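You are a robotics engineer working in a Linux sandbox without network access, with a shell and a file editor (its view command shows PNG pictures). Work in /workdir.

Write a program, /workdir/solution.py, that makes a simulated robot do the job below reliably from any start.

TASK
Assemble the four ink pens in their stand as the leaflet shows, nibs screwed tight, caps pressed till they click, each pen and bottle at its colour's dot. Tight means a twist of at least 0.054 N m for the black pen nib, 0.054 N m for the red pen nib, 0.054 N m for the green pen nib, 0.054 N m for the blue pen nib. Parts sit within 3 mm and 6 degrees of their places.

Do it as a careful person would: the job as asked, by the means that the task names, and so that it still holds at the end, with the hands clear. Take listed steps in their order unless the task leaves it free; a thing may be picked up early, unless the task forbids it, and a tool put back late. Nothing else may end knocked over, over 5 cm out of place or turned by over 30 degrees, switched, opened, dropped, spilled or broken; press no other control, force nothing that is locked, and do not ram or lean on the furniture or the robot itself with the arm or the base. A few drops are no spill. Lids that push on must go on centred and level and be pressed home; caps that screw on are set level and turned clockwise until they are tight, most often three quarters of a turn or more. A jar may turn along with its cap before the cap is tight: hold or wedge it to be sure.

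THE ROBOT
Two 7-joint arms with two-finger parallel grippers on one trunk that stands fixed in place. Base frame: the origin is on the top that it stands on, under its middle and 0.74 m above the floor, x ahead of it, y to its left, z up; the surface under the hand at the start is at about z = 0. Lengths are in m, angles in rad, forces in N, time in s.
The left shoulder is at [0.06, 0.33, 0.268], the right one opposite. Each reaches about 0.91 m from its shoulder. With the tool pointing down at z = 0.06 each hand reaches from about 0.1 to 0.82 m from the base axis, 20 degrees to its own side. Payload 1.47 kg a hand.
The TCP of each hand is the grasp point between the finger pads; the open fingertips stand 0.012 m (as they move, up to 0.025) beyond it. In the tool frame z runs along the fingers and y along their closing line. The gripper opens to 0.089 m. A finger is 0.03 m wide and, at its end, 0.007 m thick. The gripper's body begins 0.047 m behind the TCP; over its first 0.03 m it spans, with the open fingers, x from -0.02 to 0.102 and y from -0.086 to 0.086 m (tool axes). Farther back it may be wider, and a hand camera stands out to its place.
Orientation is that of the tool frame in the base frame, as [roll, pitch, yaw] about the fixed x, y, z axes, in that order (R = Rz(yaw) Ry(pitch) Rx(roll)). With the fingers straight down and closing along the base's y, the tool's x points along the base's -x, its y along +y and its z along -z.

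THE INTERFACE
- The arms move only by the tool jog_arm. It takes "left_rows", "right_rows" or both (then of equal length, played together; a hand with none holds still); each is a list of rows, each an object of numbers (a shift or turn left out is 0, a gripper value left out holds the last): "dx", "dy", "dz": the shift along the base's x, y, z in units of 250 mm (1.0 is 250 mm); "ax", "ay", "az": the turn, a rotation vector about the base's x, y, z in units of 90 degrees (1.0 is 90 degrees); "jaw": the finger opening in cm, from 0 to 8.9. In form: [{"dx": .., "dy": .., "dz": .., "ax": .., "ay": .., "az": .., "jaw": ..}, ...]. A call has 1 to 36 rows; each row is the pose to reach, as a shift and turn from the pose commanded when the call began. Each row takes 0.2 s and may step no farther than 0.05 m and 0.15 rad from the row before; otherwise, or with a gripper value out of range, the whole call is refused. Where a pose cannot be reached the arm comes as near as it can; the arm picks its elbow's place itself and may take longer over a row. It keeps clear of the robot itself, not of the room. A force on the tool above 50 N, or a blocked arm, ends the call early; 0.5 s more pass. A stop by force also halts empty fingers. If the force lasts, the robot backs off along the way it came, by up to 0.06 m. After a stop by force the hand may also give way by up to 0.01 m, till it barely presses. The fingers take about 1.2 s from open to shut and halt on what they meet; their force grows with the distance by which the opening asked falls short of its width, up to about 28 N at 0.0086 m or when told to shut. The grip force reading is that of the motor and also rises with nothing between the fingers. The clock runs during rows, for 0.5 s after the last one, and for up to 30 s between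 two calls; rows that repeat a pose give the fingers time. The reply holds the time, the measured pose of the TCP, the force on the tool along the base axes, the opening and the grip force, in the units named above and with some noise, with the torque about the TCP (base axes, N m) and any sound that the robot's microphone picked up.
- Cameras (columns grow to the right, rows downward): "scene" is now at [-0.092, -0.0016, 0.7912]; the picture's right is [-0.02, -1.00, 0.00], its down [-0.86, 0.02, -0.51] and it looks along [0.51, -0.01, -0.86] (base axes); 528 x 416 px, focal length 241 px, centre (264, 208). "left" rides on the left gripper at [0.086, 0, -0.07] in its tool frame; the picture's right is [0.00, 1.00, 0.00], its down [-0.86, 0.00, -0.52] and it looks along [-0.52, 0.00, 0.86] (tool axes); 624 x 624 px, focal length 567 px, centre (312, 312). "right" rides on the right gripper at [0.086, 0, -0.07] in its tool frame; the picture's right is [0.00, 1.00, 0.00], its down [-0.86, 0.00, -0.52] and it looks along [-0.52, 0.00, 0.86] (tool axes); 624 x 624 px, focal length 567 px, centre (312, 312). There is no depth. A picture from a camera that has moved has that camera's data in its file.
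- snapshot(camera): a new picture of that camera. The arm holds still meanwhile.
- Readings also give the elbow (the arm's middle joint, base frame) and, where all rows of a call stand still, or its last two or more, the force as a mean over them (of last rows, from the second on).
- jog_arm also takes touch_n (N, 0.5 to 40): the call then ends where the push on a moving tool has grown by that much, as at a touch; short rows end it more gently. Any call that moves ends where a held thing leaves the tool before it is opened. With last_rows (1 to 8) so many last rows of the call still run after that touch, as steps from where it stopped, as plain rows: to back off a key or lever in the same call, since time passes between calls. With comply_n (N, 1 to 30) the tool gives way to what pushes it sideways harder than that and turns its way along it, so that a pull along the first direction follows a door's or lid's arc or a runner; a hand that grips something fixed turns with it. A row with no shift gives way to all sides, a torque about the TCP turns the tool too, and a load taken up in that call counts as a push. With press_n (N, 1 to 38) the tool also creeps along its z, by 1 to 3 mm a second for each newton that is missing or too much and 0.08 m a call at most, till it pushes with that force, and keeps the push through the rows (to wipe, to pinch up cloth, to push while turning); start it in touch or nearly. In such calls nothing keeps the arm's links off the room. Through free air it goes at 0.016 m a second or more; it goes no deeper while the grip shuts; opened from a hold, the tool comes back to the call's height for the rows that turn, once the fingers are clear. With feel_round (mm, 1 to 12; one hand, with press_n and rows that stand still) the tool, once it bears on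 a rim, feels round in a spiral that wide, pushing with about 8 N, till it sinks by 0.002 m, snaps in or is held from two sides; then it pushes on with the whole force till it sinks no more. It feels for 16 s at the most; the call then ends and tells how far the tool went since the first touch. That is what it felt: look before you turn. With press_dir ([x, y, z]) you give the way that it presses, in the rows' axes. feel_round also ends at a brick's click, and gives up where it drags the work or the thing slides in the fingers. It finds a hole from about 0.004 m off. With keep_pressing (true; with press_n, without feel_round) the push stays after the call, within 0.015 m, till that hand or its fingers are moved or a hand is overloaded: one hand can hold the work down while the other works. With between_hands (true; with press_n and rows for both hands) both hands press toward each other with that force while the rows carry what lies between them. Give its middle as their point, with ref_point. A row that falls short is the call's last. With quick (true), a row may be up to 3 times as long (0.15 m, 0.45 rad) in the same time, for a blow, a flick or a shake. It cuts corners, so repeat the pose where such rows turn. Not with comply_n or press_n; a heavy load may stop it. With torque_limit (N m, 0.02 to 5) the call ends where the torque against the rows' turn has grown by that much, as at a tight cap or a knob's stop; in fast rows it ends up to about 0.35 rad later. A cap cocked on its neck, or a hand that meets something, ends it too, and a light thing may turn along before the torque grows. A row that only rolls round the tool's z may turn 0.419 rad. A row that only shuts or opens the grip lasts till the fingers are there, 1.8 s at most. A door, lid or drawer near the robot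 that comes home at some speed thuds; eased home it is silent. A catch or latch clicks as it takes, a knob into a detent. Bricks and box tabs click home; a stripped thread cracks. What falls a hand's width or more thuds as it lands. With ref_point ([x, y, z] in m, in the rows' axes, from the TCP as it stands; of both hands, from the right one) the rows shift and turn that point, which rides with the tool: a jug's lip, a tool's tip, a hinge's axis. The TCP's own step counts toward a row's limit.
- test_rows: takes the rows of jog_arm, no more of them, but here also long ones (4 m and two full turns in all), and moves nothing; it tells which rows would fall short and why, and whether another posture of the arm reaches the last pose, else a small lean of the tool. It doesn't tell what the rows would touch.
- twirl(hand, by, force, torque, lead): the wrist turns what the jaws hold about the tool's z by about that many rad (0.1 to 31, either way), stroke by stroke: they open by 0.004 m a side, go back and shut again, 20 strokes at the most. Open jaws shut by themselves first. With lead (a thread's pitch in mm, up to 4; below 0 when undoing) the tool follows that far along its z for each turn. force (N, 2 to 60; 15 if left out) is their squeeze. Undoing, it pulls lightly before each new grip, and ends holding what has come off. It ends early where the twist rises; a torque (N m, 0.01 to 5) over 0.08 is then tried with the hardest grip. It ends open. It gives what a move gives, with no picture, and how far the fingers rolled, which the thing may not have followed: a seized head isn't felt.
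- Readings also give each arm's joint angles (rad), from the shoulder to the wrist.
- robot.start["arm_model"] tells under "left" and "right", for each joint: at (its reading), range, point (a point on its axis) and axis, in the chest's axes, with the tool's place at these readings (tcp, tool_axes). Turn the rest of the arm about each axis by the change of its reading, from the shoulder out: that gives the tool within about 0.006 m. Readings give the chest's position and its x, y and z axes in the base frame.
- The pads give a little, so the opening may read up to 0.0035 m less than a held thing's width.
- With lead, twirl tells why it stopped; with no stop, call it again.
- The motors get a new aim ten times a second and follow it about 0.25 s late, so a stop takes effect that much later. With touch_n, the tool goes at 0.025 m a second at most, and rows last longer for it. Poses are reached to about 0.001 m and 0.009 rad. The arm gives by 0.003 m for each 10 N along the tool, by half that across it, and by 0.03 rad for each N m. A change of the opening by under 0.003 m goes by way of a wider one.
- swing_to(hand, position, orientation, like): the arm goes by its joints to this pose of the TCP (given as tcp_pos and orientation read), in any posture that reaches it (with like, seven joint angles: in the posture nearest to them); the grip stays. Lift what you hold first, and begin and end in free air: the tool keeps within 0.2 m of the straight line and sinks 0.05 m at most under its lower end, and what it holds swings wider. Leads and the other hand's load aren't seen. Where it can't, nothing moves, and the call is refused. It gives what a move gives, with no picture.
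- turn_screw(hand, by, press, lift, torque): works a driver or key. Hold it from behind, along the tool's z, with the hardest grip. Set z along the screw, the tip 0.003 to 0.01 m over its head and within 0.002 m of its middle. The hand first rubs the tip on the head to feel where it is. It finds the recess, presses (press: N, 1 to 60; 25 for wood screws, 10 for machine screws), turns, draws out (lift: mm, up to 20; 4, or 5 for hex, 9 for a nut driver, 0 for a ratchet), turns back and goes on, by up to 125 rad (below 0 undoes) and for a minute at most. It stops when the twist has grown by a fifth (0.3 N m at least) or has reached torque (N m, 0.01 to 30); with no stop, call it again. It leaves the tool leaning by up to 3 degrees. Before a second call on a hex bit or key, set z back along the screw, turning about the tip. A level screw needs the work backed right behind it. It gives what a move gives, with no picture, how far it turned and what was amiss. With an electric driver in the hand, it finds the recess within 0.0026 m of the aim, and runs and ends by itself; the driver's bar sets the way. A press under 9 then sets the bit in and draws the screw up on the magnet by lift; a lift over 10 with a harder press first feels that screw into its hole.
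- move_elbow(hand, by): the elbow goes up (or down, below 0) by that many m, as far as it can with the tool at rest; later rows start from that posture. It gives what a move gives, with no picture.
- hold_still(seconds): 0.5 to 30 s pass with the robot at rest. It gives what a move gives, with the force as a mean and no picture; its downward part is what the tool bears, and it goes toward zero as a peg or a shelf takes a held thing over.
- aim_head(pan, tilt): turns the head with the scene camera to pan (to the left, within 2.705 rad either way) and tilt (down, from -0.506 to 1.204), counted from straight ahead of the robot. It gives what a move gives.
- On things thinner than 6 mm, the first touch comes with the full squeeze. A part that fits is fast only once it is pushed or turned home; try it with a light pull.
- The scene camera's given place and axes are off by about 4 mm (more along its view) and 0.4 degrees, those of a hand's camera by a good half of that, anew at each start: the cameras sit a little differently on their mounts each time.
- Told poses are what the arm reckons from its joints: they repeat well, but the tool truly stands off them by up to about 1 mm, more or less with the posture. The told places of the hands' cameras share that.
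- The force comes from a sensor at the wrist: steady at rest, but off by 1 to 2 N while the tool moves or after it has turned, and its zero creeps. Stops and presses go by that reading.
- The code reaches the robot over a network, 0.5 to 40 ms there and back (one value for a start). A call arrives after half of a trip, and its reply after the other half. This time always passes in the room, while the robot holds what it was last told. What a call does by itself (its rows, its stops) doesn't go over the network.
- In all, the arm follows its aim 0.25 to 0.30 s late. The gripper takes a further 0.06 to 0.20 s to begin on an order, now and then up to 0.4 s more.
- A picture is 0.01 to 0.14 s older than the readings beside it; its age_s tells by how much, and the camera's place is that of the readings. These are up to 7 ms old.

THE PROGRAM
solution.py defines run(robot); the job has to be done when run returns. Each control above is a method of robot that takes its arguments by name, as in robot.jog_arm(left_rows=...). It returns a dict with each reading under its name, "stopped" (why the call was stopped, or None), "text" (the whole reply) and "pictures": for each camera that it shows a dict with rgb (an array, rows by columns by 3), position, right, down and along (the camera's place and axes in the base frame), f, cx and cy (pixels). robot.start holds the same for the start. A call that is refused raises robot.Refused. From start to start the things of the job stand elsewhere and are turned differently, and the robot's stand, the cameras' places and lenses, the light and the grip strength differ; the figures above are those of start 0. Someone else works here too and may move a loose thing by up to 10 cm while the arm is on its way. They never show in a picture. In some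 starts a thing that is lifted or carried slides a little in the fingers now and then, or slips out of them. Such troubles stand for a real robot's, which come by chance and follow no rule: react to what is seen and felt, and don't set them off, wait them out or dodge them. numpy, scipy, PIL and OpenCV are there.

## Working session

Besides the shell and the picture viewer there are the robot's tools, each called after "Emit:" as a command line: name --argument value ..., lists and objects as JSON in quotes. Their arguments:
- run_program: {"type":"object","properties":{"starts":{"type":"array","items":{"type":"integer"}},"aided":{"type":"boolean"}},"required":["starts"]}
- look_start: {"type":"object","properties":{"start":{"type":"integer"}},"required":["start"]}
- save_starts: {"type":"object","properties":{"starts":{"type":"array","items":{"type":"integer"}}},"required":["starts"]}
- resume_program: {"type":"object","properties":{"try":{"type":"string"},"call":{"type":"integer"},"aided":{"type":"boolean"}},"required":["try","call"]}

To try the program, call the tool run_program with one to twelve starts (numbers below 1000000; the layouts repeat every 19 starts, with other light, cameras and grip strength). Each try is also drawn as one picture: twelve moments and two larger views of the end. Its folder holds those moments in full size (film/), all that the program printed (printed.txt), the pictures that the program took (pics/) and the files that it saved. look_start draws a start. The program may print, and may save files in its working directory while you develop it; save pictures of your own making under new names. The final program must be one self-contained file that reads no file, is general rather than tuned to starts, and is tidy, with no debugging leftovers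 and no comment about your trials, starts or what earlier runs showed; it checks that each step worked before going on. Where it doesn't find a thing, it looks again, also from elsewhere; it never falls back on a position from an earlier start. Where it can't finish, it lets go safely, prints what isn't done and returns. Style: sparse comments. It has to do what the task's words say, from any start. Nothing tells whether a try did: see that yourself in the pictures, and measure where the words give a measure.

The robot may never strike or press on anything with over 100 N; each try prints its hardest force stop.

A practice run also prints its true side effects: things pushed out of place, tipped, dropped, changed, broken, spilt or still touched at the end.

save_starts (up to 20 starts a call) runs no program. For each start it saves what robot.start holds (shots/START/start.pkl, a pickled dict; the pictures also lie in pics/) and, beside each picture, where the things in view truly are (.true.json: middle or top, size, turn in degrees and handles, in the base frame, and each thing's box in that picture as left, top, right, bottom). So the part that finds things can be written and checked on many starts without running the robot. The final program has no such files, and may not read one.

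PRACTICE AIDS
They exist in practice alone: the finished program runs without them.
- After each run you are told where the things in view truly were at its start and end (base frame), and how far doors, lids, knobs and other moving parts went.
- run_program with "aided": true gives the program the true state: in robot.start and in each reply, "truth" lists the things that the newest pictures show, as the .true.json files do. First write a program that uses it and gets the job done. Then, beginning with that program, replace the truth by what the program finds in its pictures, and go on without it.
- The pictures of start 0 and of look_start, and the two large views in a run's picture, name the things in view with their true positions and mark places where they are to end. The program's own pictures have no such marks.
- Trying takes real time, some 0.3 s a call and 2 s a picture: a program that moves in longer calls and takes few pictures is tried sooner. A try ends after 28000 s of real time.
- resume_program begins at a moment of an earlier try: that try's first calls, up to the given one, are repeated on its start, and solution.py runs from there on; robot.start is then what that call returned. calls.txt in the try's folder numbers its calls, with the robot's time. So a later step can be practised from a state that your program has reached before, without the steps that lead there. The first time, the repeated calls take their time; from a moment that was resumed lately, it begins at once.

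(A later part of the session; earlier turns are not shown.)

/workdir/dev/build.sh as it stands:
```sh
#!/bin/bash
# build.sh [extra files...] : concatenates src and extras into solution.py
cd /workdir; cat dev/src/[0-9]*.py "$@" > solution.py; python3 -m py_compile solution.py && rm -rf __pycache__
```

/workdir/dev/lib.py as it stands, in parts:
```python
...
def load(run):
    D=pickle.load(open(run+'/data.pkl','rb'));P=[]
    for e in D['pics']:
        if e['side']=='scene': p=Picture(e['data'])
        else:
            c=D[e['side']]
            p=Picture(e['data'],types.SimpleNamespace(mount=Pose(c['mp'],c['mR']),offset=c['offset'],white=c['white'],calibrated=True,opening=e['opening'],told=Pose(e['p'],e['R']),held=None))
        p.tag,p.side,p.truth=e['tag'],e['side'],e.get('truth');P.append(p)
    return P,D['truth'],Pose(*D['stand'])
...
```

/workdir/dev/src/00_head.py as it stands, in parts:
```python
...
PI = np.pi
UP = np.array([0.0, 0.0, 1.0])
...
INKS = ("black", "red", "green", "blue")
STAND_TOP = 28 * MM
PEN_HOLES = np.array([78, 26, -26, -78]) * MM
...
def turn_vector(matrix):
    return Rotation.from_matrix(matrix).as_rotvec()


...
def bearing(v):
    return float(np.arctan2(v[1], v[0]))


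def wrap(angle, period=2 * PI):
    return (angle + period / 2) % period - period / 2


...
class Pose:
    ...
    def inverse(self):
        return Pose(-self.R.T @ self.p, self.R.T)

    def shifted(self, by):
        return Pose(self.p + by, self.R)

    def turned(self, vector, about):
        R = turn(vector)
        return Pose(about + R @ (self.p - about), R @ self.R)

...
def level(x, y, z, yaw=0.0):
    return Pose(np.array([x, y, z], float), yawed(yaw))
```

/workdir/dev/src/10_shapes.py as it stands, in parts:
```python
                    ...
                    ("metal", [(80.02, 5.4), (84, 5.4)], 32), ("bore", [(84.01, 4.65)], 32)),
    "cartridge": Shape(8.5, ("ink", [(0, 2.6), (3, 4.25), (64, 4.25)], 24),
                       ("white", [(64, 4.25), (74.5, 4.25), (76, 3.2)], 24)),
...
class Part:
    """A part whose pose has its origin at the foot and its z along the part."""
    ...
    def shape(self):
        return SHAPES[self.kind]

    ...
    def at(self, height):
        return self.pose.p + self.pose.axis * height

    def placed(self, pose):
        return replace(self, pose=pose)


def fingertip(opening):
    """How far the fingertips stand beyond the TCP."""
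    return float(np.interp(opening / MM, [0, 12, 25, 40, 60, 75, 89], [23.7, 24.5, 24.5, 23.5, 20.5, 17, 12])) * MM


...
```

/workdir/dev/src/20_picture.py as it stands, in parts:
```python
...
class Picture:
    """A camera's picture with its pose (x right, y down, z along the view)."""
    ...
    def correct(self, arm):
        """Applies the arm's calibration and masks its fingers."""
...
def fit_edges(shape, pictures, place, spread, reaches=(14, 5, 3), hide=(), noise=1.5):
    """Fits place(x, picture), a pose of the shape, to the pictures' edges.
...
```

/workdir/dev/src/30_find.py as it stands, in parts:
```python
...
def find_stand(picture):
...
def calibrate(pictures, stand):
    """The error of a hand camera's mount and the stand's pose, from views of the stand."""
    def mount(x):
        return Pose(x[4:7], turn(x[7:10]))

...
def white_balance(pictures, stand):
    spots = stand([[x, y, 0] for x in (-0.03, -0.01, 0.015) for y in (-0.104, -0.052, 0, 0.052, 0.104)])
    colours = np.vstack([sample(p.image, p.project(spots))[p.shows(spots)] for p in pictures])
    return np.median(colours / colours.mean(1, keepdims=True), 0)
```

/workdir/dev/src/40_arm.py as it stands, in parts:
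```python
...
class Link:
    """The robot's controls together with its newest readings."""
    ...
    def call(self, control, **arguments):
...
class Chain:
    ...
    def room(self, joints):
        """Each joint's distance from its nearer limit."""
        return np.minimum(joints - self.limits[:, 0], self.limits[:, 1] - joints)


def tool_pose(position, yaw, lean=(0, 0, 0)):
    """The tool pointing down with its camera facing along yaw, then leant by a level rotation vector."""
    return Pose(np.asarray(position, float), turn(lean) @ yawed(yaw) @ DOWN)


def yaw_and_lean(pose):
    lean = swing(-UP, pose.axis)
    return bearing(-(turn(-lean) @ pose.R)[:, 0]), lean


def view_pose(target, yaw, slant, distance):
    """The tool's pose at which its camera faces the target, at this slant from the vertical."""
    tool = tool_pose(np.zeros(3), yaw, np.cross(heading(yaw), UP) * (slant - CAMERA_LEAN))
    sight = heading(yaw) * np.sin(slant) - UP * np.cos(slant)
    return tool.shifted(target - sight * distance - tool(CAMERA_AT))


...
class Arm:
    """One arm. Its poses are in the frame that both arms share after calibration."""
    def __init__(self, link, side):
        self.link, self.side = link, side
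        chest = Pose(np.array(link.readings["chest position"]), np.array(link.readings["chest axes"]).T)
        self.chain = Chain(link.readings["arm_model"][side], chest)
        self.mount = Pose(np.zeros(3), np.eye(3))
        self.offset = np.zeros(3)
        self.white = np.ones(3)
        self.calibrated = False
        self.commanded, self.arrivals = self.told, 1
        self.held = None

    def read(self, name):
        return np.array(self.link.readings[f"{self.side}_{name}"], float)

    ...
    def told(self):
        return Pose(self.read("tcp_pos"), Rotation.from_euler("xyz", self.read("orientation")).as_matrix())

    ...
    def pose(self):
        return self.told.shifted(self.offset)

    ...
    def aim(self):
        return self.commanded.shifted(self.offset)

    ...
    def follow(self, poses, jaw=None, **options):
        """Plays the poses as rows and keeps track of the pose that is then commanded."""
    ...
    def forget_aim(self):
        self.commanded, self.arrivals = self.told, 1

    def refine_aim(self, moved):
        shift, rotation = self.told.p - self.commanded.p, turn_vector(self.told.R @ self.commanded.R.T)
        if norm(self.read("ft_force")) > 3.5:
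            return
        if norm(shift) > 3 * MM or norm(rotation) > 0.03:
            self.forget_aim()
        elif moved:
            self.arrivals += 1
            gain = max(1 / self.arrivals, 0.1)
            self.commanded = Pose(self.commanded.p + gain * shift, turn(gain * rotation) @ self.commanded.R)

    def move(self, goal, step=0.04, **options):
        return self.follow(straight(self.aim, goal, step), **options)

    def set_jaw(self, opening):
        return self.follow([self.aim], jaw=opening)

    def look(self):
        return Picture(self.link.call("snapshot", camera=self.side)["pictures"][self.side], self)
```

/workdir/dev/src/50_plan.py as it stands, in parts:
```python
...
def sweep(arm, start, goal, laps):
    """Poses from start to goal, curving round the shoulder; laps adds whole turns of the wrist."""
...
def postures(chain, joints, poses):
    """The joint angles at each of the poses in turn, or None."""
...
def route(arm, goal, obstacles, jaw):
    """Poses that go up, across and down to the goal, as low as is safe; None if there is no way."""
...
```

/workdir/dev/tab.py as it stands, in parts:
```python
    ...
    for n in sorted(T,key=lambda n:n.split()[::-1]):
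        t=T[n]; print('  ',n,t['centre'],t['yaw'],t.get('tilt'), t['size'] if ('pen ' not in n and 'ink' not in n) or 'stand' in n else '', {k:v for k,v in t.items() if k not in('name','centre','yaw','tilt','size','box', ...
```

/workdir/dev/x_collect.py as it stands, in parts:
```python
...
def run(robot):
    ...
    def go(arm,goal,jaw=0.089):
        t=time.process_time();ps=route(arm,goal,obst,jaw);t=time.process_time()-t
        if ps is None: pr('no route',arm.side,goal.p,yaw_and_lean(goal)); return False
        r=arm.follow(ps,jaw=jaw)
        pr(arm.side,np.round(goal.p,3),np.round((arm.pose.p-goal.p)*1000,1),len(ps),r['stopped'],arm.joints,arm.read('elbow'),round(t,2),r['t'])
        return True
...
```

View /workdir/pics/v0.png

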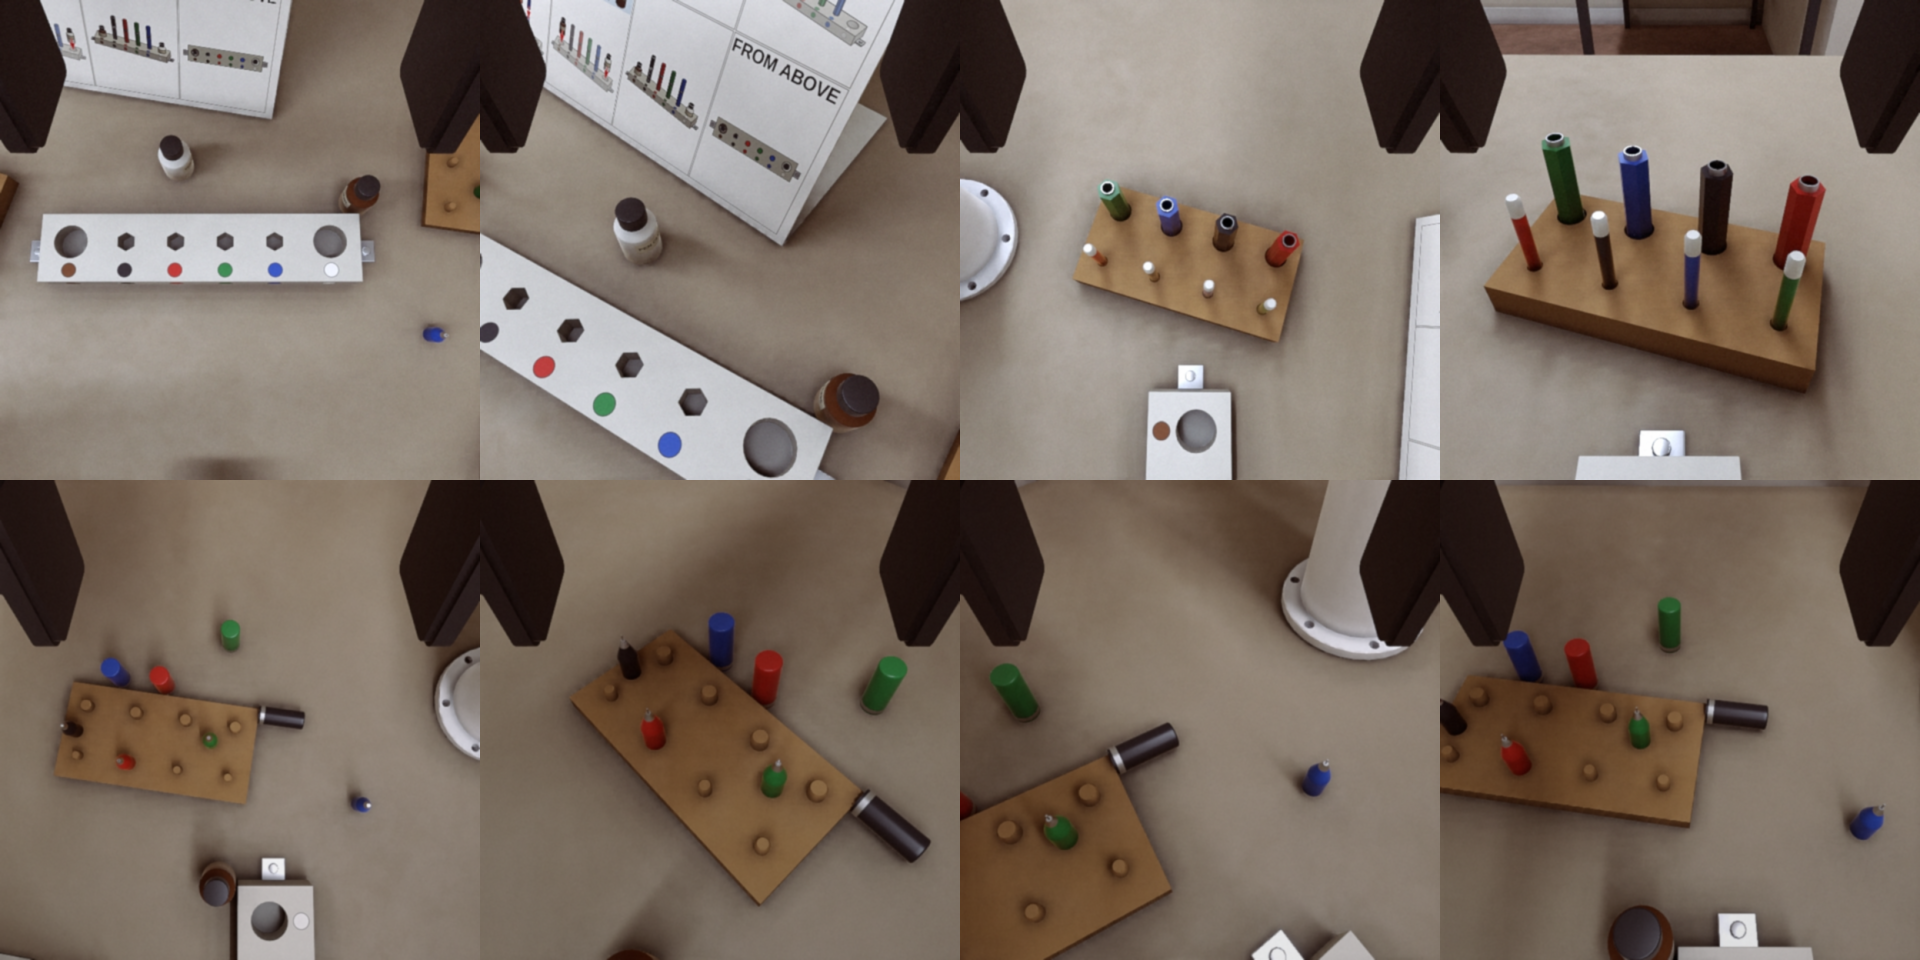

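```bash
cd /workdir/dev; cat > x_base.py <<'E'
import pickle, time, os
np.set_printoptions(precision=2,suppress=True,linewidth=200)
class X:
    def __init__(s,robot,state=None):
        s.log=open('log.txt','w'); s.D={'pics':[],'truth':{}}
        if state:
            s.D=pickle.load(open(state,'rb')); s.D['pics']=[]
            for k in ('arm_model','chest position','chest axes'): robot.start.setdefault(k,s.D['start'][k])
        else: s.D['start']={k:v for k,v in robot.start.items() if k!='pictures'}
        s.link=Link(robot); s.L,s.R=Arm(s.link,'left'),Arm(s.link,'right')
        for t in robot.start.get('truth',[]): s.D['truth'][t['name']]=t
        s.obst=np.array([(x,y,0.10) for x in np.arange(0.1,0.5,0.02) for y in np.arange(-0.2,0.5,0.02)])
        s.park={s.L:tool_pose([0.33,0.42,0.33],1.57),s.R:tool_pose([0.33,-0.42,0.33],-1.57)}
        if state:
            s.stand=Pose(*s.D['stand'])
            for a in (s.L,s.R):
                c=s.D[a.side]; a.mount=Pose(c['mp'],c['mR']); a.offset=c['offset']; a.white=c['white']; a.calibrated=True
    def pr(s,*a): print(*a,file=s.log,flush=True)
    def rep(s,tag,arm,r,full=False):
        s.pr(tag,'t',r['t'],'tip',np.round((s.stand.inverse()(arm.pose([0,0,fingertip(arm.opening)]))+UP*STAND_TOP)*1000,1),'F',arm.read('ft_force'),'T',arm.read('ft_torque'),'open',arm.opening,arm.read('finger_force'),r['stopped'],[l for l in r['text'].split('\n') if not l.startswith(('left_','right_','chest','head','t:'))])
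    def go(s,arm,goal,jaw=None):
        ps=route(arm,goal,s.obst,jaw or arm.opening)
        if ps is None: s.pr('no route',arm.side,goal.p,yaw_and_lean(goal)); return False
        r=arm.follow(ps,jaw=jaw)
        if r['stopped']: s.pr('STOP',r['text'])
        return True
    def look(s,arm,tag):
        r=s.link.call('snapshot',camera=arm.side if arm else 'scene')
        d=r['pictures'][arm.side if arm else 'scene']
        for t in r.get('truth',[]): s.D['truth'][t['name']]=t
        s.D['pics'].append(dict(tag=tag,side=arm.side if arm else 'scene',data=d,p=arm and arm.told.p,R=arm and arm.told.R,opening=arm and arm.opening,truth=r.get('truth')))
        return Picture(d,arm)
    def setup(s):
        L,R,go,look=s.L,s.R,s.go,s.look
        go(R,s.park[R]); go(L,view_pose(np.array([0.31,-0.02,0.03]),0.0,0.2,0.46))
        stand=find_stand(look(L,'wide'))
        s.stand=stand=level(*stand.p[:2],STAND_TOP,stand.yaw)
        for arm,sg in((L,1),(R,-1)):
            az=bearing(stand.p-arm.chain.shoulder);P=[]
            for rel,sl,d in((1.0,0.85,0.23),(1.2,0.15,0.24),(2.7,0.54,0.2),(4.1,0.3,0.3),(4.2,0.62,0.2)):
                if go(arm,view_pose(stand([-0.01,0,0]),az+sg*rel,sl,d)): P.append(look(arm,'cal'))
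            arm.mount,own,sup=calibrate(P,stand)
            if arm is L: s.stand=stand=level(*own.p[:2],STAND_TOP,own.yaw)
            arm.offset=stand.p-own.p; arm.calibrated=True
            for p in P: p.correct(arm)
            arm.white=white_balance(P,stand)
            s.pr('cal',arm.side,np.round(arm.mount.p*1000,2),np.round(turn_vector(arm.mount.R)*1000,1),np.round(arm.offset*1000,2),round(own.yaw,4),round(sup,2),arm.white)
            s.D[arm.side]=dict(mp=arm.mount.p,mR=arm.mount.R,offset=arm.offset,white=arm.white)
            if arm is L:
                go(L,view_pose(stand([0.12,-0.03,0]),stand.yaw+0.5,0.5,0.36)); look(L,'bottles')
                go(L,view_pose(stand([0,0.31,0]),1.57,0.8,0.30)); look(L,'rack')
            else:
                go(R,view_pose(stand([0.03,-0.33,-0.02]),-1.57,0.15,0.46)); look(R,'loose')
            go(arm,s.park[arm])
        s.D['stand']=(stand.p,stand.R); s.pr('stand',stand.p*1000,stand.yaw)
    def name(s,kind,colour):
        return {'sepia':'sepia ink bottle','white':'pen cleaner bottle'}[colour] if kind=='bottle' else f'{colour} ink cartridge' if kind=='cartridge' else f'{colour} pen {kind}'
    def true(s,kind,colour):
        t=s.D['truth'][s.name(kind,colour)]
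        if t['tilt']>10: return None
        return Part(kind,colour,level(*t['centre'][:2],t['foot_top_z'][0],np.radians(t['yaw']+90)))
    def say(s,kind,colour):
        t=s.D['truth'][s.name(kind,colour)]
        s.pr('   truth',kind,colour,s.stand.inverse()(t['centre'])[:2]*1000,t['yaw'],t['tilt'],t['foot_top_z'],{k:v for k,v in t.items() if k not in('name','centre','yaw','tilt','foot_top_z','size','box')})
    def pick(s,arm,part,yaw,height,lift):
        tag=f'{part.kind} {part.colour}'
        tip=fingertip(part.shape.width)
        s.go(arm,tool_pose(part.at(part.shape.length+tip+0.008),yaw),part.shape.width+0.016)
        p=s.look(arm,tag+' over')
        d,sup=fit_edges(part.shape,[p],lambda d,_:part.pose.shifted(d),[.001,.001,.0003])
        s.pr(tag,'fit',d*1000,round(sup,2))
        if sup>0.5: part=part.placed(part.pose.shifted(d))
        r=arm.move(tool_pose(part.at(height+tip),yaw),0.02)
        s.look(arm,tag+' at')
        r=arm.set_jaw(0); s.rep(' shut',arm,r)
        g=arm.pose.inverse()@part.pose
        s.look(arm,tag+' shut')
        r=arm.move(arm.aim.shifted(UP*lift),0.015); s.rep(' up',arm,r)
        arm.held=part.placed(g)
    def hover(s,arm,target,yaw,gap):
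        part=arm.held; tag=f'{part.kind} {part.colour}'
        def tool(g): 
            T=tool_pose([0,0,0],yaw); return T.shifted(target-T(g.p))
        s.go(arm,tool(part.pose).shifted(UP*gap))
        p=s.look(arm,tag+' held'); T=arm.pose; g=part.pose
        f=lambda d,_:T@g.turned([0,d[3],0],np.array([0,0,.015])).shifted(d[:3])
        d,sup=fit_edges(part.shape,[p],f,[.001,.001,.0005,.01],(6,3))
        g2=T.inverse()@f(d,0)
        s.pr(' in hand',g.p*1000,g2.p*1000,d*1000,round(sup,2))
        g=Pose(g.p*[1,0,1]+g2.p*[0,1,0],g.R)
        arm.held=part.placed(g)
        return tool(g)
    def release(s,arm,up=0.04):
        part=arm.held; arm.held=None
        r=arm.set_jaw(part.shape.width+0.012); s.rep(' open',arm,r)
        r=arm.move(arm.aim.shifted(UP*up),0.02); s.rep(' away',arm,r)
        s.look(arm,f'{part.kind} {part.colour} done'); s.say(part.kind,part.colour)
    def save(s): pickle.dump(s.D,open('data.pkl','wb'))
E
cat > x_phys1.py <<'E'
def run(robot):
    s=X(robot)
    try:
        s.setup(); L,R,st=s.L,s.R,s.stand
        for c,y in zip(INKS,PEN_HOLES):
            part=s.true('barrel',c); yaw=1.0+wrap(part.pose.yaw-1.0,PI/3)
            s.pick(L,part,yaw,0.056,0.04)
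            T=s.hover(L,st([0,y,0]),st.yaw,0.008)
            L.move(T.shifted(UP*0.003))
            r=L.move(T.shifted(-UP*0.03),0.003,touch_n=4); s.rep(' down',L,r)
            s.release(L)
        for c,y in zip(INKS,PEN_HOLES):
            part=s.true('cartridge',c); top=s.true('barrel',c).at(0.084)
            s.pick(L,part,1.0,0.056,0.04)
            T=s.hover(L,st([0,y,top[2]-STAND_TOP]),st.yaw,0.008)
            L.move(T.shifted(UP*0.003))
            r=L.move(T.shifted(-UP*0.054),0.004,touch_n=3); s.rep(' down',L,r)
            s.release(L,0.02)
        s.go(L,s.park[L])
    finally: s.save()
E
./build.sh dev/x_base.py dev/x_phys1.py
```

```text
(no output)
```

Emit:
run_program --starts '[0]' --aided true

```text
start 0: the program ran to its end; ended at 190 s after 142 calls; force stops 0; side effects: none; picture: runs/009_start0/film.png
truly, at the start (base frame, m): black pen barrel middle [0.33, 0.325, 0.048], turned -106.0 degrees; black ink cartridge middle [0.266, 0.29, 0.044], turned -106.0 degrees; red pen barrel middle [0.38, 0.31, 0.048], turned -106.0 degrees; red ink cartridge middle [0.216, 0.305, 0.044], turned -106.0 degrees; green pen barrel middle [0.231, 0.354, 0.048], turned -106.0 degrees; green ink cartridge middle [0.366, 0.26, 0.044], turned -106.0 degrees; blue pen barrel middle [0.281, 0.34, 0.048], turned -106.0 degrees; blue ink cartridge middle [0.316, 0.275, 0.044], turned -106.0 degrees; sepia ink bottle middle [0.355, -0.149, 0.032], turned 148.0 degrees; pen cleaner bottle middle [0.398, 0.048, 0.032], turned 14.0 degrees; black pen nib middle [0.505, -0.3, 0.033], turned -33.0 degrees; black pen cap middle [0.291, -0.314, 0.01], turned 82.0 degrees; red pen nib middle [0.449, -0.266, 0.033], turned -98.0 degrees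; red pen cap middle [0.414, -0.35, 0.024], turned 29.0 degrees; green pen nib middle [0.364, -0.288, 0.033], turned -177.0 degrees; green pen cap middle [0.344, -0.398, 0.024], turned -158.0 degrees
truly, at the end (base frame, m): black pen barrel middle [0.306, 0.098, 0.048], turned -150.0 degrees; red pen barrel middle [0.306, 0.046, 0.048], turned -150.0 degrees; red ink cartridge middle [0.189, 0.382, 0.044], turned -123.0 degrees; green pen barrel middle [0.216, 0.427, 0.048], turned -121.0 degrees; blue pen barrel middle [0.306, -0.058, 0.048], turned -150.0 degrees; blue ink cartridge middle [0.306, -0.058, 0.066], turned -177.0 degrees; sepia ink bottle middle [0.355, -0.149, 0.032], turned 148.0 degrees; pen cleaner bottle middle [0.398, 0.048, 0.032], turned 14.0 degrees; black pen cap middle [0.291, -0.314, 0.01], turned 82.0 degrees; red pen cap middle [0.414, -0.35, 0.024], turned 29.0 degrees; green pen cap middle [0.344, -0.398, 0.024], turned -158.0 degrees; blue pen nib middle [0.21, -0.224, 0.021], turned 157.0 degrees; blue pen cap middle [0.462, -0.358, 0.024], turned 86.0 degrees; barrel holder middle [0.27, 0.365, 0.013], turned -121.0 degrees; nib holder middle [0.42, -0.288, 0.011], turned -98.0 degrees
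```

```bash
cd /workdir; cut -c1-330 runs/009_start0/log.txt
```

```text
cal left [-1.37 -1.64  3.48] [ 3.2 -1.7 -0.2] [ 0.   0.  -0.4] -0.0021 0.99 [0.99 1.   1.02]
cal right [ 0.67  0.22 -2.6 ] [-1.9 -2.1  0.6] [ 0.59 -1.91  0.44] 0.0005 0.97 [1.02 1.   0.98]
stand [306.3   18.71  28.  ] -0.0020769737393826794
barrel black fit [ 1.   -0.69  0.01] 0.81
 shut t 56.0 tip [ 24.3 305.6  61.7] F [ 0.  -0.2 -0.4] T [ 0.03  0.   -0.01] open 0.0173 27.2 None ["left joints allow a turn about the tool's z of: [1.571, -6.283]"]
 up t 57.5 tip [ 24.4 305.3 102.2] F [-0.2 -0.3 -0.5] T [ 0.04 -0.02 -0.01] open 0.0173 27.7 None ["left joints allow a turn about the tool's z of: [1.571, -6.283]"]
 in hand [ 0.05  0.09 80.19] [-0.8   0.21 80.15] [-0.56  0.12 -0.04 -4.44] 0.5
 down t 63.0 tip [ 0.1 78.1 80.7] F [-0.4  0.3  0.1] T [ 0.    0.04 -0.01] open 0.0173 28.0 stopped in row 4 (left hand): the force on the tool changed by as much as was asked; the commanded pose now lies on the row's line, as far along as the tool got ["left joints allow a turn about the tool's z of: [1.396, -5.411]", "stopped 
 open t 64.7 tip [ 0.1 78.1 81. ] F [ 0.1 -0.2  0. ] T [0.03 0.01 0.  ] open 0.0291 0.1 None ["left joints allow a turn about the tool's z of: [1.396, -5.411]"]
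 away t 65.8 tip [  0.2  77.6 121.3] F [ 0.2  0.2 -0.2] T [-0.02  0.03 -0.01] open 0.0291 0.0 None ["left joints allow a turn about the tool's z of: [1.571, -5.585]"]
   truth barrel black [-0.46 79.29] -150.0 0 [0.006, 0.09] {}
barrel red fit [ 0.9  -0.29  0.09] 0.81
 shut t 71.1 tip [ 73.6 291.3  61.9] F [-0.2 -0.1  0.2] T [ 0.01 -0.05 -0.01] open 0.0173 27.8 None ["left joints allow a turn about the tool's z of: [1.571, -5.411]"]
 up t 72.5 tip [ 74.2 291.5 102.2] F [-0.4 -0.1  0.1] T [ 0.02 -0.06 -0.02] open 0.0166 28.1 None ["left joints allow a turn about the tool's z of: [1.571, -5.411]"]
 in hand [-0.32 -0.28 80.31] [-0.41 -0.19 80.24] [-0.28  0.1  -0.07  2.86] 0.49
 down t 79.2 tip [-0.4 26.3 64.9] F [-0.2  0.4  1. ] T [-0.03  0.   -0.01] open 0.0166 27.6 stopped in row 9 (left hand): the force on the tool changed by as much as was asked; the commanded pose now lies on the row's line, as far along as the tool got ["left joints allow a turn about the tool's z of: [0.873, -5.236]", "stopped 
 open t 80.4 tip [-0.5 26.3 65.1] F [0.  0.1 0.1] T [-0.01  0.    0.  ] open 0.0291 0.0 None ["left joints allow a turn about the tool's z of: [0.873, -5.236]"]
 away t 81.5 tip [  0.4  26.4 105.5] F [0.1 0.2 0. ] T [-0.04  0.01  0.  ] open 0.0291 0.1 None ["left joints allow a turn about the tool's z of: [0.873, -5.236]"]
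   truth barrel red [-0.35 27.29] -150.0 0 [0.006, 0.09] {}
no route left [0.23 0.35 0.12] (0.767944870877505, array([ 0., -0.,  0.]))
barrel green fit [0. 0. 0.] 0.0
 shut t 87.2 tip [-75.4 335.1  62.2] F [ 0.3 -0.4  0.9] T [ 0.02 -0.08 -0.01] open 0.0083 27.5 None ["left joints allow a turn about the tool's z of: [0.175, -4.887]"]
 up t 88.6 tip [-75.9 334.8 102. ] F [-0.5 -0.3 -0.2] T [ 0.07 -0.08 -0.01] open 0.0083 27.8 None ["left joints allow a turn about the tool's z of: [0.349, -5.236]"]
 in hand [ 0.53  0.73 80.5 ] [ 0.64  0.52 80.52] [ 0.1  -0.21  0.03  0.12] 0.25
 down t 96.8 tip [ -0.2 -26.4  62.3] F [-0.2 -0.1  0.4] T [0.02 0.   0.  ] open 0.0083 28.0 stopped in row 10 (left hand): the force on the tool changed by as much as was asked; the commanded pose now lies on the row's line, as far along as the tool got ["left joints allow a turn about the tool's z of: [0.698, -5.934]", "stopped
 open t 97.9 tip [ -0.2 -26.4  62.3] F [0.1 0.  0. ] T [0.01 0.01 0.  ] open 0.0288 0.0 None ["left joints allow a turn about the tool's z of: [0.698, -5.934]"]
 away t 99.1 tip [  0.9 -26.6 102.2] F [ 0.1  0.1 -0.3] T [-0.01  0.01  0.  ] open 0.0288 0.1 None ["left joints allow a turn about the tool's z of: [0.873, -5.236]"]
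   truth barrel green [-91.14 408.1 ] -121.0 0 [0.006, 0.09] {}
barrel blue fit [ 0.24 -0.54  0.06] 0.79
 shut t 105.9 tip [-45.8 380.6  62.2] F [ 0.1 -0.2  0.1] T [0.04 0.   0.  ] open 0.0166 27.6 None ["left joints allow a turn about the tool's z of: [0.873, -6.283]"]
 up t 107.3 tip [-45.9 380.5 102. ] F [ 0.  -0.4 -0.1] T [ 0.06 -0.01 -0.01] open 0.0166 27.9 None ["left joints allow a turn about the tool's z of: [1.047, -6.283]"]
 in hand [ 0.09  0.08 80.64] [-0.57 -0.37 80.7 ] [-0.61 -0.45  0.06 -0.78] 0.75
 down t 115.1 tip [ -0.1 -77.7  80.9] F [-0.2  0.2 -0.5] T [0. 0. 0.] open 0.0166 27.9 stopped in row 4 (left hand): the force on the tool changed by as much as was asked; the commanded pose now lies on the row's line, as far along as the tool got ["left joints allow a turn about the tool's z of: [0.873, -5.934]", "stopped in ro
 open t 116.3 tip [ -0.1 -77.8  81.2] F [-0.1 -0.1 -0.3] T [ 0.   -0.01  0.  ] open 0.0291 0.1 None ["left joints allow a turn about the tool's z of: [0.873, -5.934]"]
 away t 117.4 tip [ -0.  -77.9 121.6] F [-0.1 -0.3  0.1] T [ 0.05 -0.01  0.  ] open 0.0291 0.1 None ["left joints allow a turn about the tool's z of: [0.873, -5.236]"]
   truth barrel blue [ -0.14 -76.71] -150.0 0 [0.006, 0.09] {}
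cartridge black fit [0.98 0.09 0.04] 0.57
 shut t 122.7 tip [  5.7 -25.1  61.6] F [-1.2  0.3  0. ] T [ 0.04 -0.04 -0.01] open 0.0083 28.2 None ["left joints allow a turn about the tool's z of: [1.745, -4.363]"]
 up t 124.0 tip [  5.3 -25.8 102.6] F [-0.4 -0.3  0.1] T [ 0.04 -0.06 -0.01] open 0.0083 28.1 None ["left joints allow a turn about the tool's z of: [1.745, -4.189]"]
 in hand [ 0.28 -0.39 79.86] [ 0.33 -0.11 79.9 ] [0.01 0.28 0.04 0.54] 0.64
 down t 131.6 tip [ 0.4 78.2 91.3] F [0.  0.3 0.1] T [-0.03 -0.01  0.  ] open 0.0083 27.7 None ["left joints allow a turn about the tool's z of: [1.396, -5.585]"]
 open t 132.7 tip [ 0.4 78.3 91. ] F [0.2 0.5 0.3] T [-0.07  0.02  0.  ] open 0.0208 0.1 None ["left joints allow a turn about the tool's z of: [1.396, -5.585]"]
 away t 133.7 tip [  0.9  78.  111.4] F [0.1 0.4 0.2] T [-0.05  0.02 -0.01] open 0.0208 0.1 None ["left joints allow a turn about the tool's z of: [1.396, -5.585]"]
   truth cartridge black [-0.46 79.29] 139.0 0 [0.028, 0.104] {}
no route left [0.19 0.38 0.11] (1.0, array([ 0., -0.,  0.]))
cartridge red fit [0. 0. 0.] 0.0
 shut t 138.6 tip [-102.9  328.6   69.8] F [-0.1 -0.2  0. ] T [ 0.03 -0.03 -0.01] open 0.0 22.8 None ["left joints allow a turn about the tool's z of: [0.175, -4.538]"]
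 up t 139.9 tip [-102.8  328.8  109.1] F [-0.6  0.3  0.4] T [-0.03 -0.1  -0.02] open 0.0 22.9 None ["left joints allow a turn about the tool's z of: [0.175, -4.887]"]
 in hand [-16.71  33.52  87.59] [-17.04  33.75  87.5 ] [-0.2   0.23 -0.06 -1.7 ] 0.14
 down t 148.6 tip [-16.7  -8.1  99.5] F [0.  0.1 0.2] T [-0.02  0.01  0.  ] open 0.0 22.3 None ["left joints allow a turn about the tool's z of: [1.745, -5.061]"]
 open t 149.9 tip [-16.6  -8.   98.7] F [ 0.  -0.1 -0.4] T [0.02 0.   0.  ] open 0.0198 0.2 None ["left joints allow a turn about the tool's z of: [1.745, -5.061]"]
 away t 150.9 tip [-16.1  -7.5 119.5] F [-0.3  0.   0. ] T [ 0.01 -0.05 -0.01] open 0.0198 0.0 None ["left joints allow a turn about the tool's z of: [1.745, -5.061]"]
   truth cartridge red [-118.05  363.05] -123.0 0 [0.006, 0.082] {}
cartridge green fit [-0.14  0.08 -0.  ] 0.02
 shut t 155.9 tip [ 59.3 241.7  62.4] F [-0.4 -0.4  0.4] T [ 0.07 -0.05 -0.01] open 0.0 22.9 None ["left joints allow a turn about the tool's z of: [2.094, -4.887]"]
 up t 157.3 tip [ 59.8 242.  102.4] F [-0.4 -0.1  0.1] T [ 0.03 -0.06 -0.02] open 0.0 22.9 None ["left joints allow a turn about the tool's z of: [2.094, -4.887]"]
 in hand [ 0.31 -0.04 80.1 ] [ 0.34  0.   80.1 ] [0.02 0.05 0.   0.13] 0.02
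 down t 165.0 tip [  0.2 -25.6  92.1] F [0. 0. 0.] T [-0.01 -0.01  0.  ] open 0.0 23.0 None ["left joints allow a turn about the tool's z of: [1.571, -5.934]"]
 open t 166.2 tip [  0.2 -25.6  91.3] F [-0.2 -0.2  0. ] T [ 0.02 -0.04  0.  ] open 0.0198 0.0 None ["left joints allow a turn about the tool's z of: [1.571, -5.934]"]
 away t 167.2 tip [  0.1 -26.2 111.7] F [ 0.2  0.4 -0.1] T [-0.06  0.03  0.  ] open 0.0198 0.0 None ["left joints allow a turn about the tool's z of: [1.571, -5.236]"]
   truth cartridge green [ 16.12 283.33] -121.0 0 [0.006, 0.082] {}
cartridge blue fit [ 0.   -0.38  0.  ] 0.7
 shut t 173.4 tip [-28.2 309.8  61.8] F [-0.1 -0.1  0.3] T [ 0.02 -0.02 -0.02] open 0.0083 27.9 None ["left joints allow a turn about the tool's z of: [1.745, -5.585]"]
 up t 174.8 tip [-27.8 309.5 102.1] F [-0.2 -0.2  0. ] T [ 0.04 -0.04 -0.01] open 0.0083 27.7 None ["left joints allow a turn about the tool's z of: [1.92, -5.76]"]
 in hand [-0.37 -0.29 80.09] [-0.23 -0.66 79.8 ] [-0.2  -0.37 -0.29  5.19] 0.92
 down t 183.5 tip [ -0.  -77.2  91.7] F [-0.1  0.2  0.1] T [-0.03 -0.01  0.  ] open 0.0083 27.5 None ["left joints allow a turn about the tool's z of: [1.571, -4.887]"]
 open t 184.7 tip [ -0.1 -77.1  91.3] F [-0.2  0.   0.2] T [ 0.   -0.03  0.  ] open 0.0205 0.2 None ["left joints allow a turn about the tool's z of: [1.571, -4.887]"]
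 away t 185.6 tip [ -0.  -77.  111.5] F [-0.1  0.3 -0.2] T [-0.04 -0.01  0.  ] open 0.0205 0.1 None ["left joints allow a turn about the tool's z of: [1.571, -4.887]"]
   truth cartridge blue [ -0.14 -76.71] -177.0 0 [0.028, 0.104] {}
```

```bash
cd /workdir; grep -m2 ' down' runs/009_start0/log.txt
cd dev; cat > t6.py <<'E'
from lib import *
D=pickle.load(open('/workdir/runs/009_start0/data.pkl','rb'))
rb=types.SimpleNamespace(start=D['start'])
L=Arm(Link(rb),'left')
print(L.chain.limits.T)
for r in (0.3,0.2,0.17,0.14,0.12,0.1):
  for z in (0.12,0.2):
    out=[]
    for rel in (0.3,0.8,1.6,2.4,3.1,4,4.7,5.5):
        g=tool_pose([0.06+r,0.33,z],rel)
        ps=sweep(L,L.pose,g,0 if rel<PI else 1)
        a=postures(L.chain,L.joints,ps)
        out.append(None if a is None else a[-1])
    print(r,z,out[1],out[4],None if out[4] is None else L.chain.room(out[4]))
E
python3 t6.py; grep -n '' /workdir/runs/009_start0/calls.txt | sed -n '50,66p' | cut -c1-200
```

```text
 down t 63.0 tip [ 0.1 78.1 80.7] F [-0.4  0.3  0.1] T [ 0.    0.04 -0.01] open 0.0173 28.0 stopped in row 4 (left hand): the force on the tool changed by as much as was asked; the commanded pose now lies on the row's line, as far along as the tool got ["left joints allow a turn about the tool's z of: [1.396, -5.411]", "stopped in row 4 (left hand): the force on the tool changed by as much as was asked; the commanded pose now lies on the row's line, as far along as the tool got"]
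 down t 79.2 tip [-0.4 26.3 64.9] F [-0.2  0.4  1. ] T [-0.03  0.   -0.01] open 0.0166 27.6 stopped in row 9 (left hand): the force on the tool changed by as much as was asked; the commanded pose now lies on the row's line, as far along as the tool got ["left joints allow a turn about the tool's z of: [0.873, -5.236]", "stopped in row 9 (left hand): the force on the tool changed by as much as was asked; the commanded pose now lies on the row's line, as far along as the tool got"]
[[-3.05 -2.02 -3.05 -0.05 -3.05 -1.66 -3.05]
 [ 3.05  2.06  3.05  3.16  3.05  3.11  3.05]]
0.3 0.12 [ 0.24 -0.43 -0.25  2.78 -0.15  0.78 -2.23] [-0.05 -0.42  0.05  2.79  0.03  0.78 -0.07] [3.   1.6  3.   0.37 3.02 2.33 2.99]
0.3 0.2 [ 0.3  -0.59 -0.27  2.64 -0.17  1.08 -2.19] [-0.07 -0.57  0.06  2.64  0.04  1.07 -0.07] [2.99 1.45 3.   0.52 3.02 2.04 2.98]
0.2 0.12 [ 0.16 -0.96 -0.19  3.07 -0.18  1.03 -2.2 ] [-0.08 -0.96  0.1   3.08  0.1   1.02 -0.12] [2.97 1.07 2.95 0.08 2.96 2.08 2.94]
0.2 0.2 [ 0.24 -1.06 -0.2   2.87 -0.18  1.33 -2.16] [-0.12 -1.05  0.1   2.88  0.09  1.31 -0.13] [2.93 0.98 2.95 0.28 2.96 1.79 2.92]
0.17 0.12 [ 0.12 -1.19 -0.16  3.15 -0.16  1.19 -2.22] [-0.08 -1.19  0.11  3.15  0.11  1.18 -0.13] [2.97 0.84 2.94 0.01 2.94 1.93 2.93]
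0.17 0.2 [ 0.24 -1.23 -0.18  2.93 -0.17  1.44 -2.15] [-0.14 -1.22  0.11  2.93  0.1   1.43 -0.16] [2.92 0.81 2.95 0.23 2.95 1.68 2.9 ]
0.14 0.12 [ 0.11 -1.48 -0.15  3.21 -0.15  1.41 -2.22] [-0.08 -1.47  0.12  3.21  0.12  1.4  -0.13] [ 2.97  0.55  2.94 -0.05  2.93  1.71  2.92]
0.14 0.2 [ 0.21 -1.41 -0.15  2.97 -0.14  1.58 -2.15] [-0.16 -1.4   0.11  2.97  0.11  1.57 -0.18] [2.89 0.63 2.94 0.19 2.94 1.54 2.87]
0.12 0.12 [ 0.1  -1.7  -0.14  3.25 -0.14  1.59 -2.23] [-0.09 -1.7   0.12  3.25  0.12  1.59 -0.14] [ 2.97  0.33  2.93 -0.09  2.93  1.51  2.91]
0.12 0.2 [ 0.22 -1.53 -0.13  2.99 -0.13  1.68 -2.15] [-0.18 -1.52  0.11  2.99  0.11  1.67 -0.2 ] [2.87 0.5  2.94 0.17 2.94 1.43 2.85]
0.1 0.12 [ 0.09 -1.92 -0.11  3.27 -0.11  1.79 -2.24] [-0.09 -1.93  0.12  3.27  0.12  1.8  -0.15] [ 2.96  0.1   2.93 -0.11  2.94  1.31  2.9 ]
0.1 0.2 [ 0.2  -1.64 -0.11  3.   -0.11  1.79 -2.15] [-0.2  -1.64  0.11  3.    0.11  1.78 -0.23] [2.85 0.38 2.95 0.16 2.94 1.32 2.83]
50:50 71.1 s jog_arm
51:51 71.1 s snapshot
52:52 72.5 s jog_arm
53:53 76.0 s jog_arm
54:54 76.1 s snapshot
55:55 76.8 s jog_arm
56:56 79.2 s jog_arm
57:57 80.4 s jog_arm
58:58 81.5 s jog_arm
59:59 81.6 s snapshot
60:60 81.6 s snapshot
61:61 85.8 s jog_arm
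62:62 85.8 s snapshot
63:63 87.2 s jog_arm
64:64 87.2 s snapshot
65:65 88.6 s jog_arm
66:66 93.4 s jog_arm
```

View /workdir/runs/009_start0/film.png

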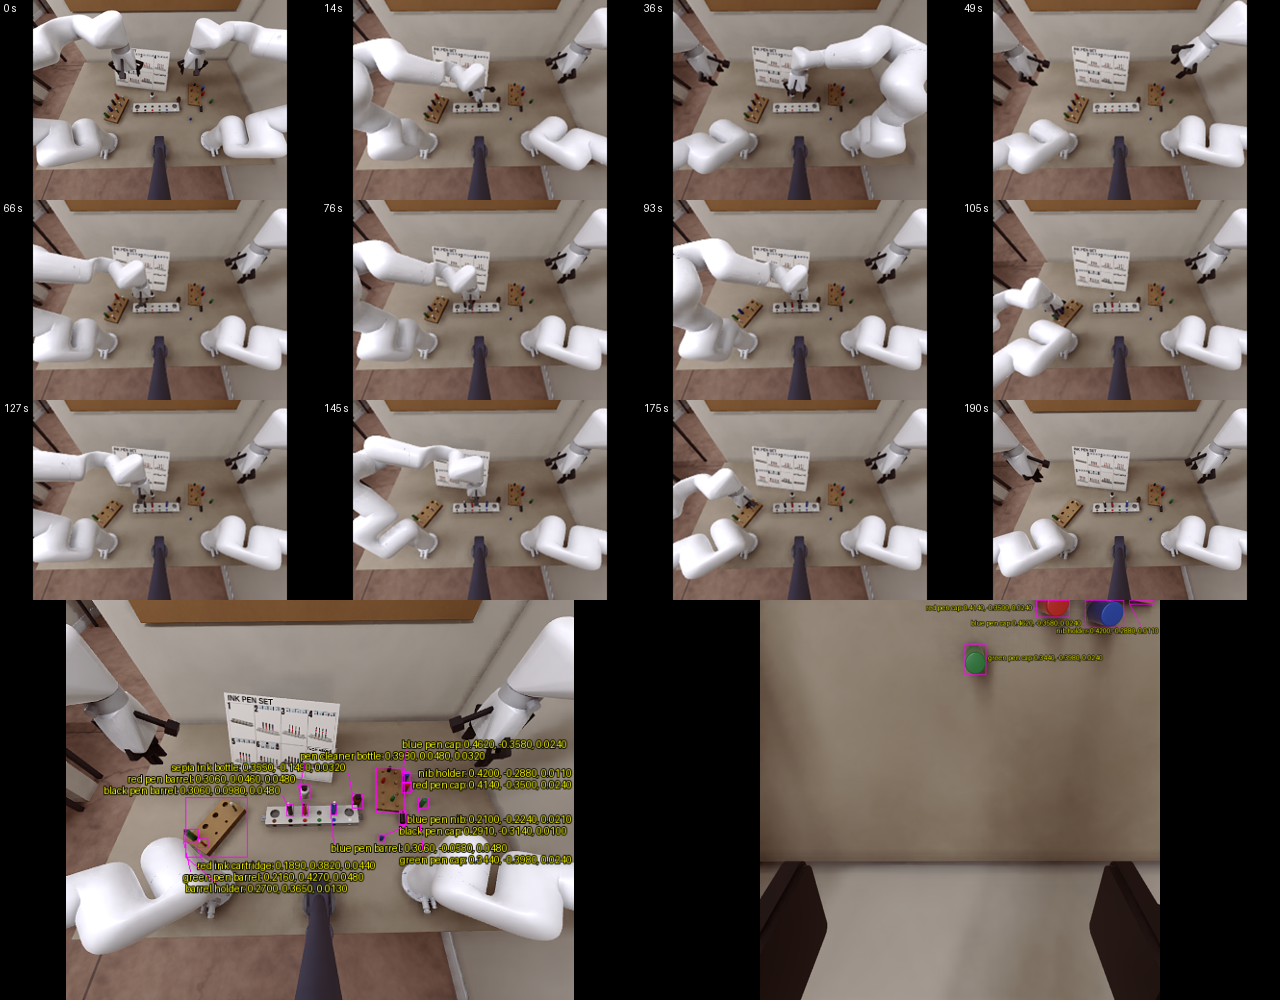

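```bash
cd /workdir/dev; sed -i "s/not l.startswith(('left_','right_','chest','head','t:'))/not l.startswith(('left_','right_','chest','head','t:','left joints','right joints','stopped in row'))/; s/arm.read('finger_force'),r\['stopped'\],/arm.read('finger_force'),(r['stopped'] or '')[:70],/" x_base.py
cat > x_phys2.py <<'E'
def run(robot):
    s=X(robot,'/workdir/runs/009_start0/data.pkl')
    try:
        L,R,st=s.L,s.R,s.stand
        for c,y,tq in (('black',PEN_HOLES[0],0.07),('blue',PEN_HOLES[3],0.1)):
            part=s.true('nib',c)
            s.pick(R,part,-1.57,0.012,0.04)
            T=s.hover(R,st([0,y,0.104-STAND_TOP]),-1.57,0.008)
            R.move(T.shifted(UP*0.003))
            r=R.move(T.shifted(-UP*0.03),0.002,touch_n=3); s.rep(' down',R,r); s.pr('  foot',R.pose(R.held.pose.p)*1000)
            s.look(R,'nib set'); s.say('nib',c); s.say('cartridge',c)
            r=R.follow([R.aim]*3,press_n=4); s.rep(' press',R,r); s.pr('  foot',R.pose(R.held.pose.p)*1000)
            for k in range(3):
                r=s.link.call('twirl',hand='right',by=10,lead=1.0,torque=tq); s.rep(' twirl',R,r); s.pr(r['text'] if k==0 else '',R.joints)
                s.look(R,'nib tw'); s.say('nib',c); s.say('barrel',c)
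            R.forget_aim()
            s.release(R)
        for c,y in (('blue',PEN_HOLES[3]),('green',PEN_HOLES[0])):
            part=s.true('cap',c)
            s.obst[:,2]=0.14
            s.go(R,tool_pose(part.at(0.2),-1.57))
            s.pick(R,part,-0.2,0.02,0.14)
            T=s.hover(R,st([0,y,0.13-STAND_TOP]),-1.57,0.03)
            R.move(T.shifted(UP*0.003))
            r=R.move(T.shifted(-UP*0.05),0.003,touch_n=3); s.rep(' down',R,r); s.pr('  foot',R.pose(R.held.pose.p)*1000)
            s.look(R,'cap set'); s.say('cap',c)
            for f in (5,10,15,20,25,30):
                r=R.follow([R.aim]*4,press_n=f); s.rep(f' press {f}',R,r); s.pr('  foot',R.pose(R.held.pose.p)*1000)
                s.look(R,'cap pr'); s.say('cap',c)
            s.release(R,0.06)
    finally: s.save()
E
./build.sh dev/x_base.py dev/x_phys2.py
```

```text
(no output)
```

Emit:
resume_program --try "009_start0" --call 142 --aided true

```text
start 0: the program ran to its end; ended at 485 s after 100 calls; force stops 0; side effects: none; picture: runs/010_start0/film.png
truly, at the start (base frame, m): black pen barrel middle [0.33, 0.325, 0.048], turned -106.0 degrees; black ink cartridge middle [0.266, 0.29, 0.044], turned -106.0 degrees; red pen barrel middle [0.38, 0.31, 0.048], turned -106.0 degrees; red ink cartridge middle [0.216, 0.305, 0.044], turned -106.0 degrees; green pen barrel middle [0.231, 0.354, 0.048], turned -106.0 degrees; green ink cartridge middle [0.366, 0.26, 0.044], turned -106.0 degrees; blue pen barrel middle [0.281, 0.34, 0.048], turned -106.0 degrees; blue ink cartridge middle [0.316, 0.275, 0.044], turned -106.0 degrees; sepia ink bottle middle [0.355, -0.149, 0.032], turned 148.0 degrees; pen cleaner bottle middle [0.398, 0.048, 0.032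], turned 14.0 degrees; black pen nib middle [0.505, -0.3, 0.033], turned -33.0 degrees; black pen cap middle [0.291, -0.314, 0.01], turned 82.0 degrees; red pen nib middle [0.449, -0.266, 0.033], turned -98.0 degrees; red pen cap middle [0.414, -0.35, 0.024], turned 29.0 degrees; green pen nib middle [0.364, -0.288, 0.033], turned -177.0 degrees; green pen cap middle [0.344, -0.398, 0.024], turned -158.0 degrees
truly, at the end (base frame, m): black pen barrel middle [0.306, 0.098, 0.048], turned -150.0 degrees; red pen barrel middle [0.306, 0.046, 0.048], turned -150.0 degrees; red ink cartridge middle [0.189, 0.382, 0.044], turned -123.0 degrees; green pen barrel middle [0.216, 0.427, 0.048], turned -121.0 degrees; green ink cartridge middle [0.323, 0.302, 0.044], turned -121.0 degrees; blue pen barrel middle [0.306, -0.058, 0.048], turned -150.0 degrees; blue ink cartridge middle [0.306, -0.058, 0.066], turned -177.0 degrees; sepia ink bottle middle [0.355, -0.149, 0.032], turned 148.0 degrees; pen cleaner bottle middle [0.398, 0.048, 0.032], turned 14.0 degrees; black pen cap middle [0.291, -0.314, 0.01], turned 82.0 degrees; red pen cap middle [0.414, -0.35, 0.024], turned 29.0 degrees; green pen cap middle [0.306, 0.098, 0.11], turned 128.0 degrees; blue pen cap middle [0.306, -0.058, 0.11], turned 14.0 degrees; leaflet middle [0.587, 0.132, 0.133], turned -100.0 degrees; barrel holder middle [0.27, 0.365, 0.013], turned -121.0 degrees; nib holder middle [0.42, -0.288, 0.011], turned -98.0 degrees
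```

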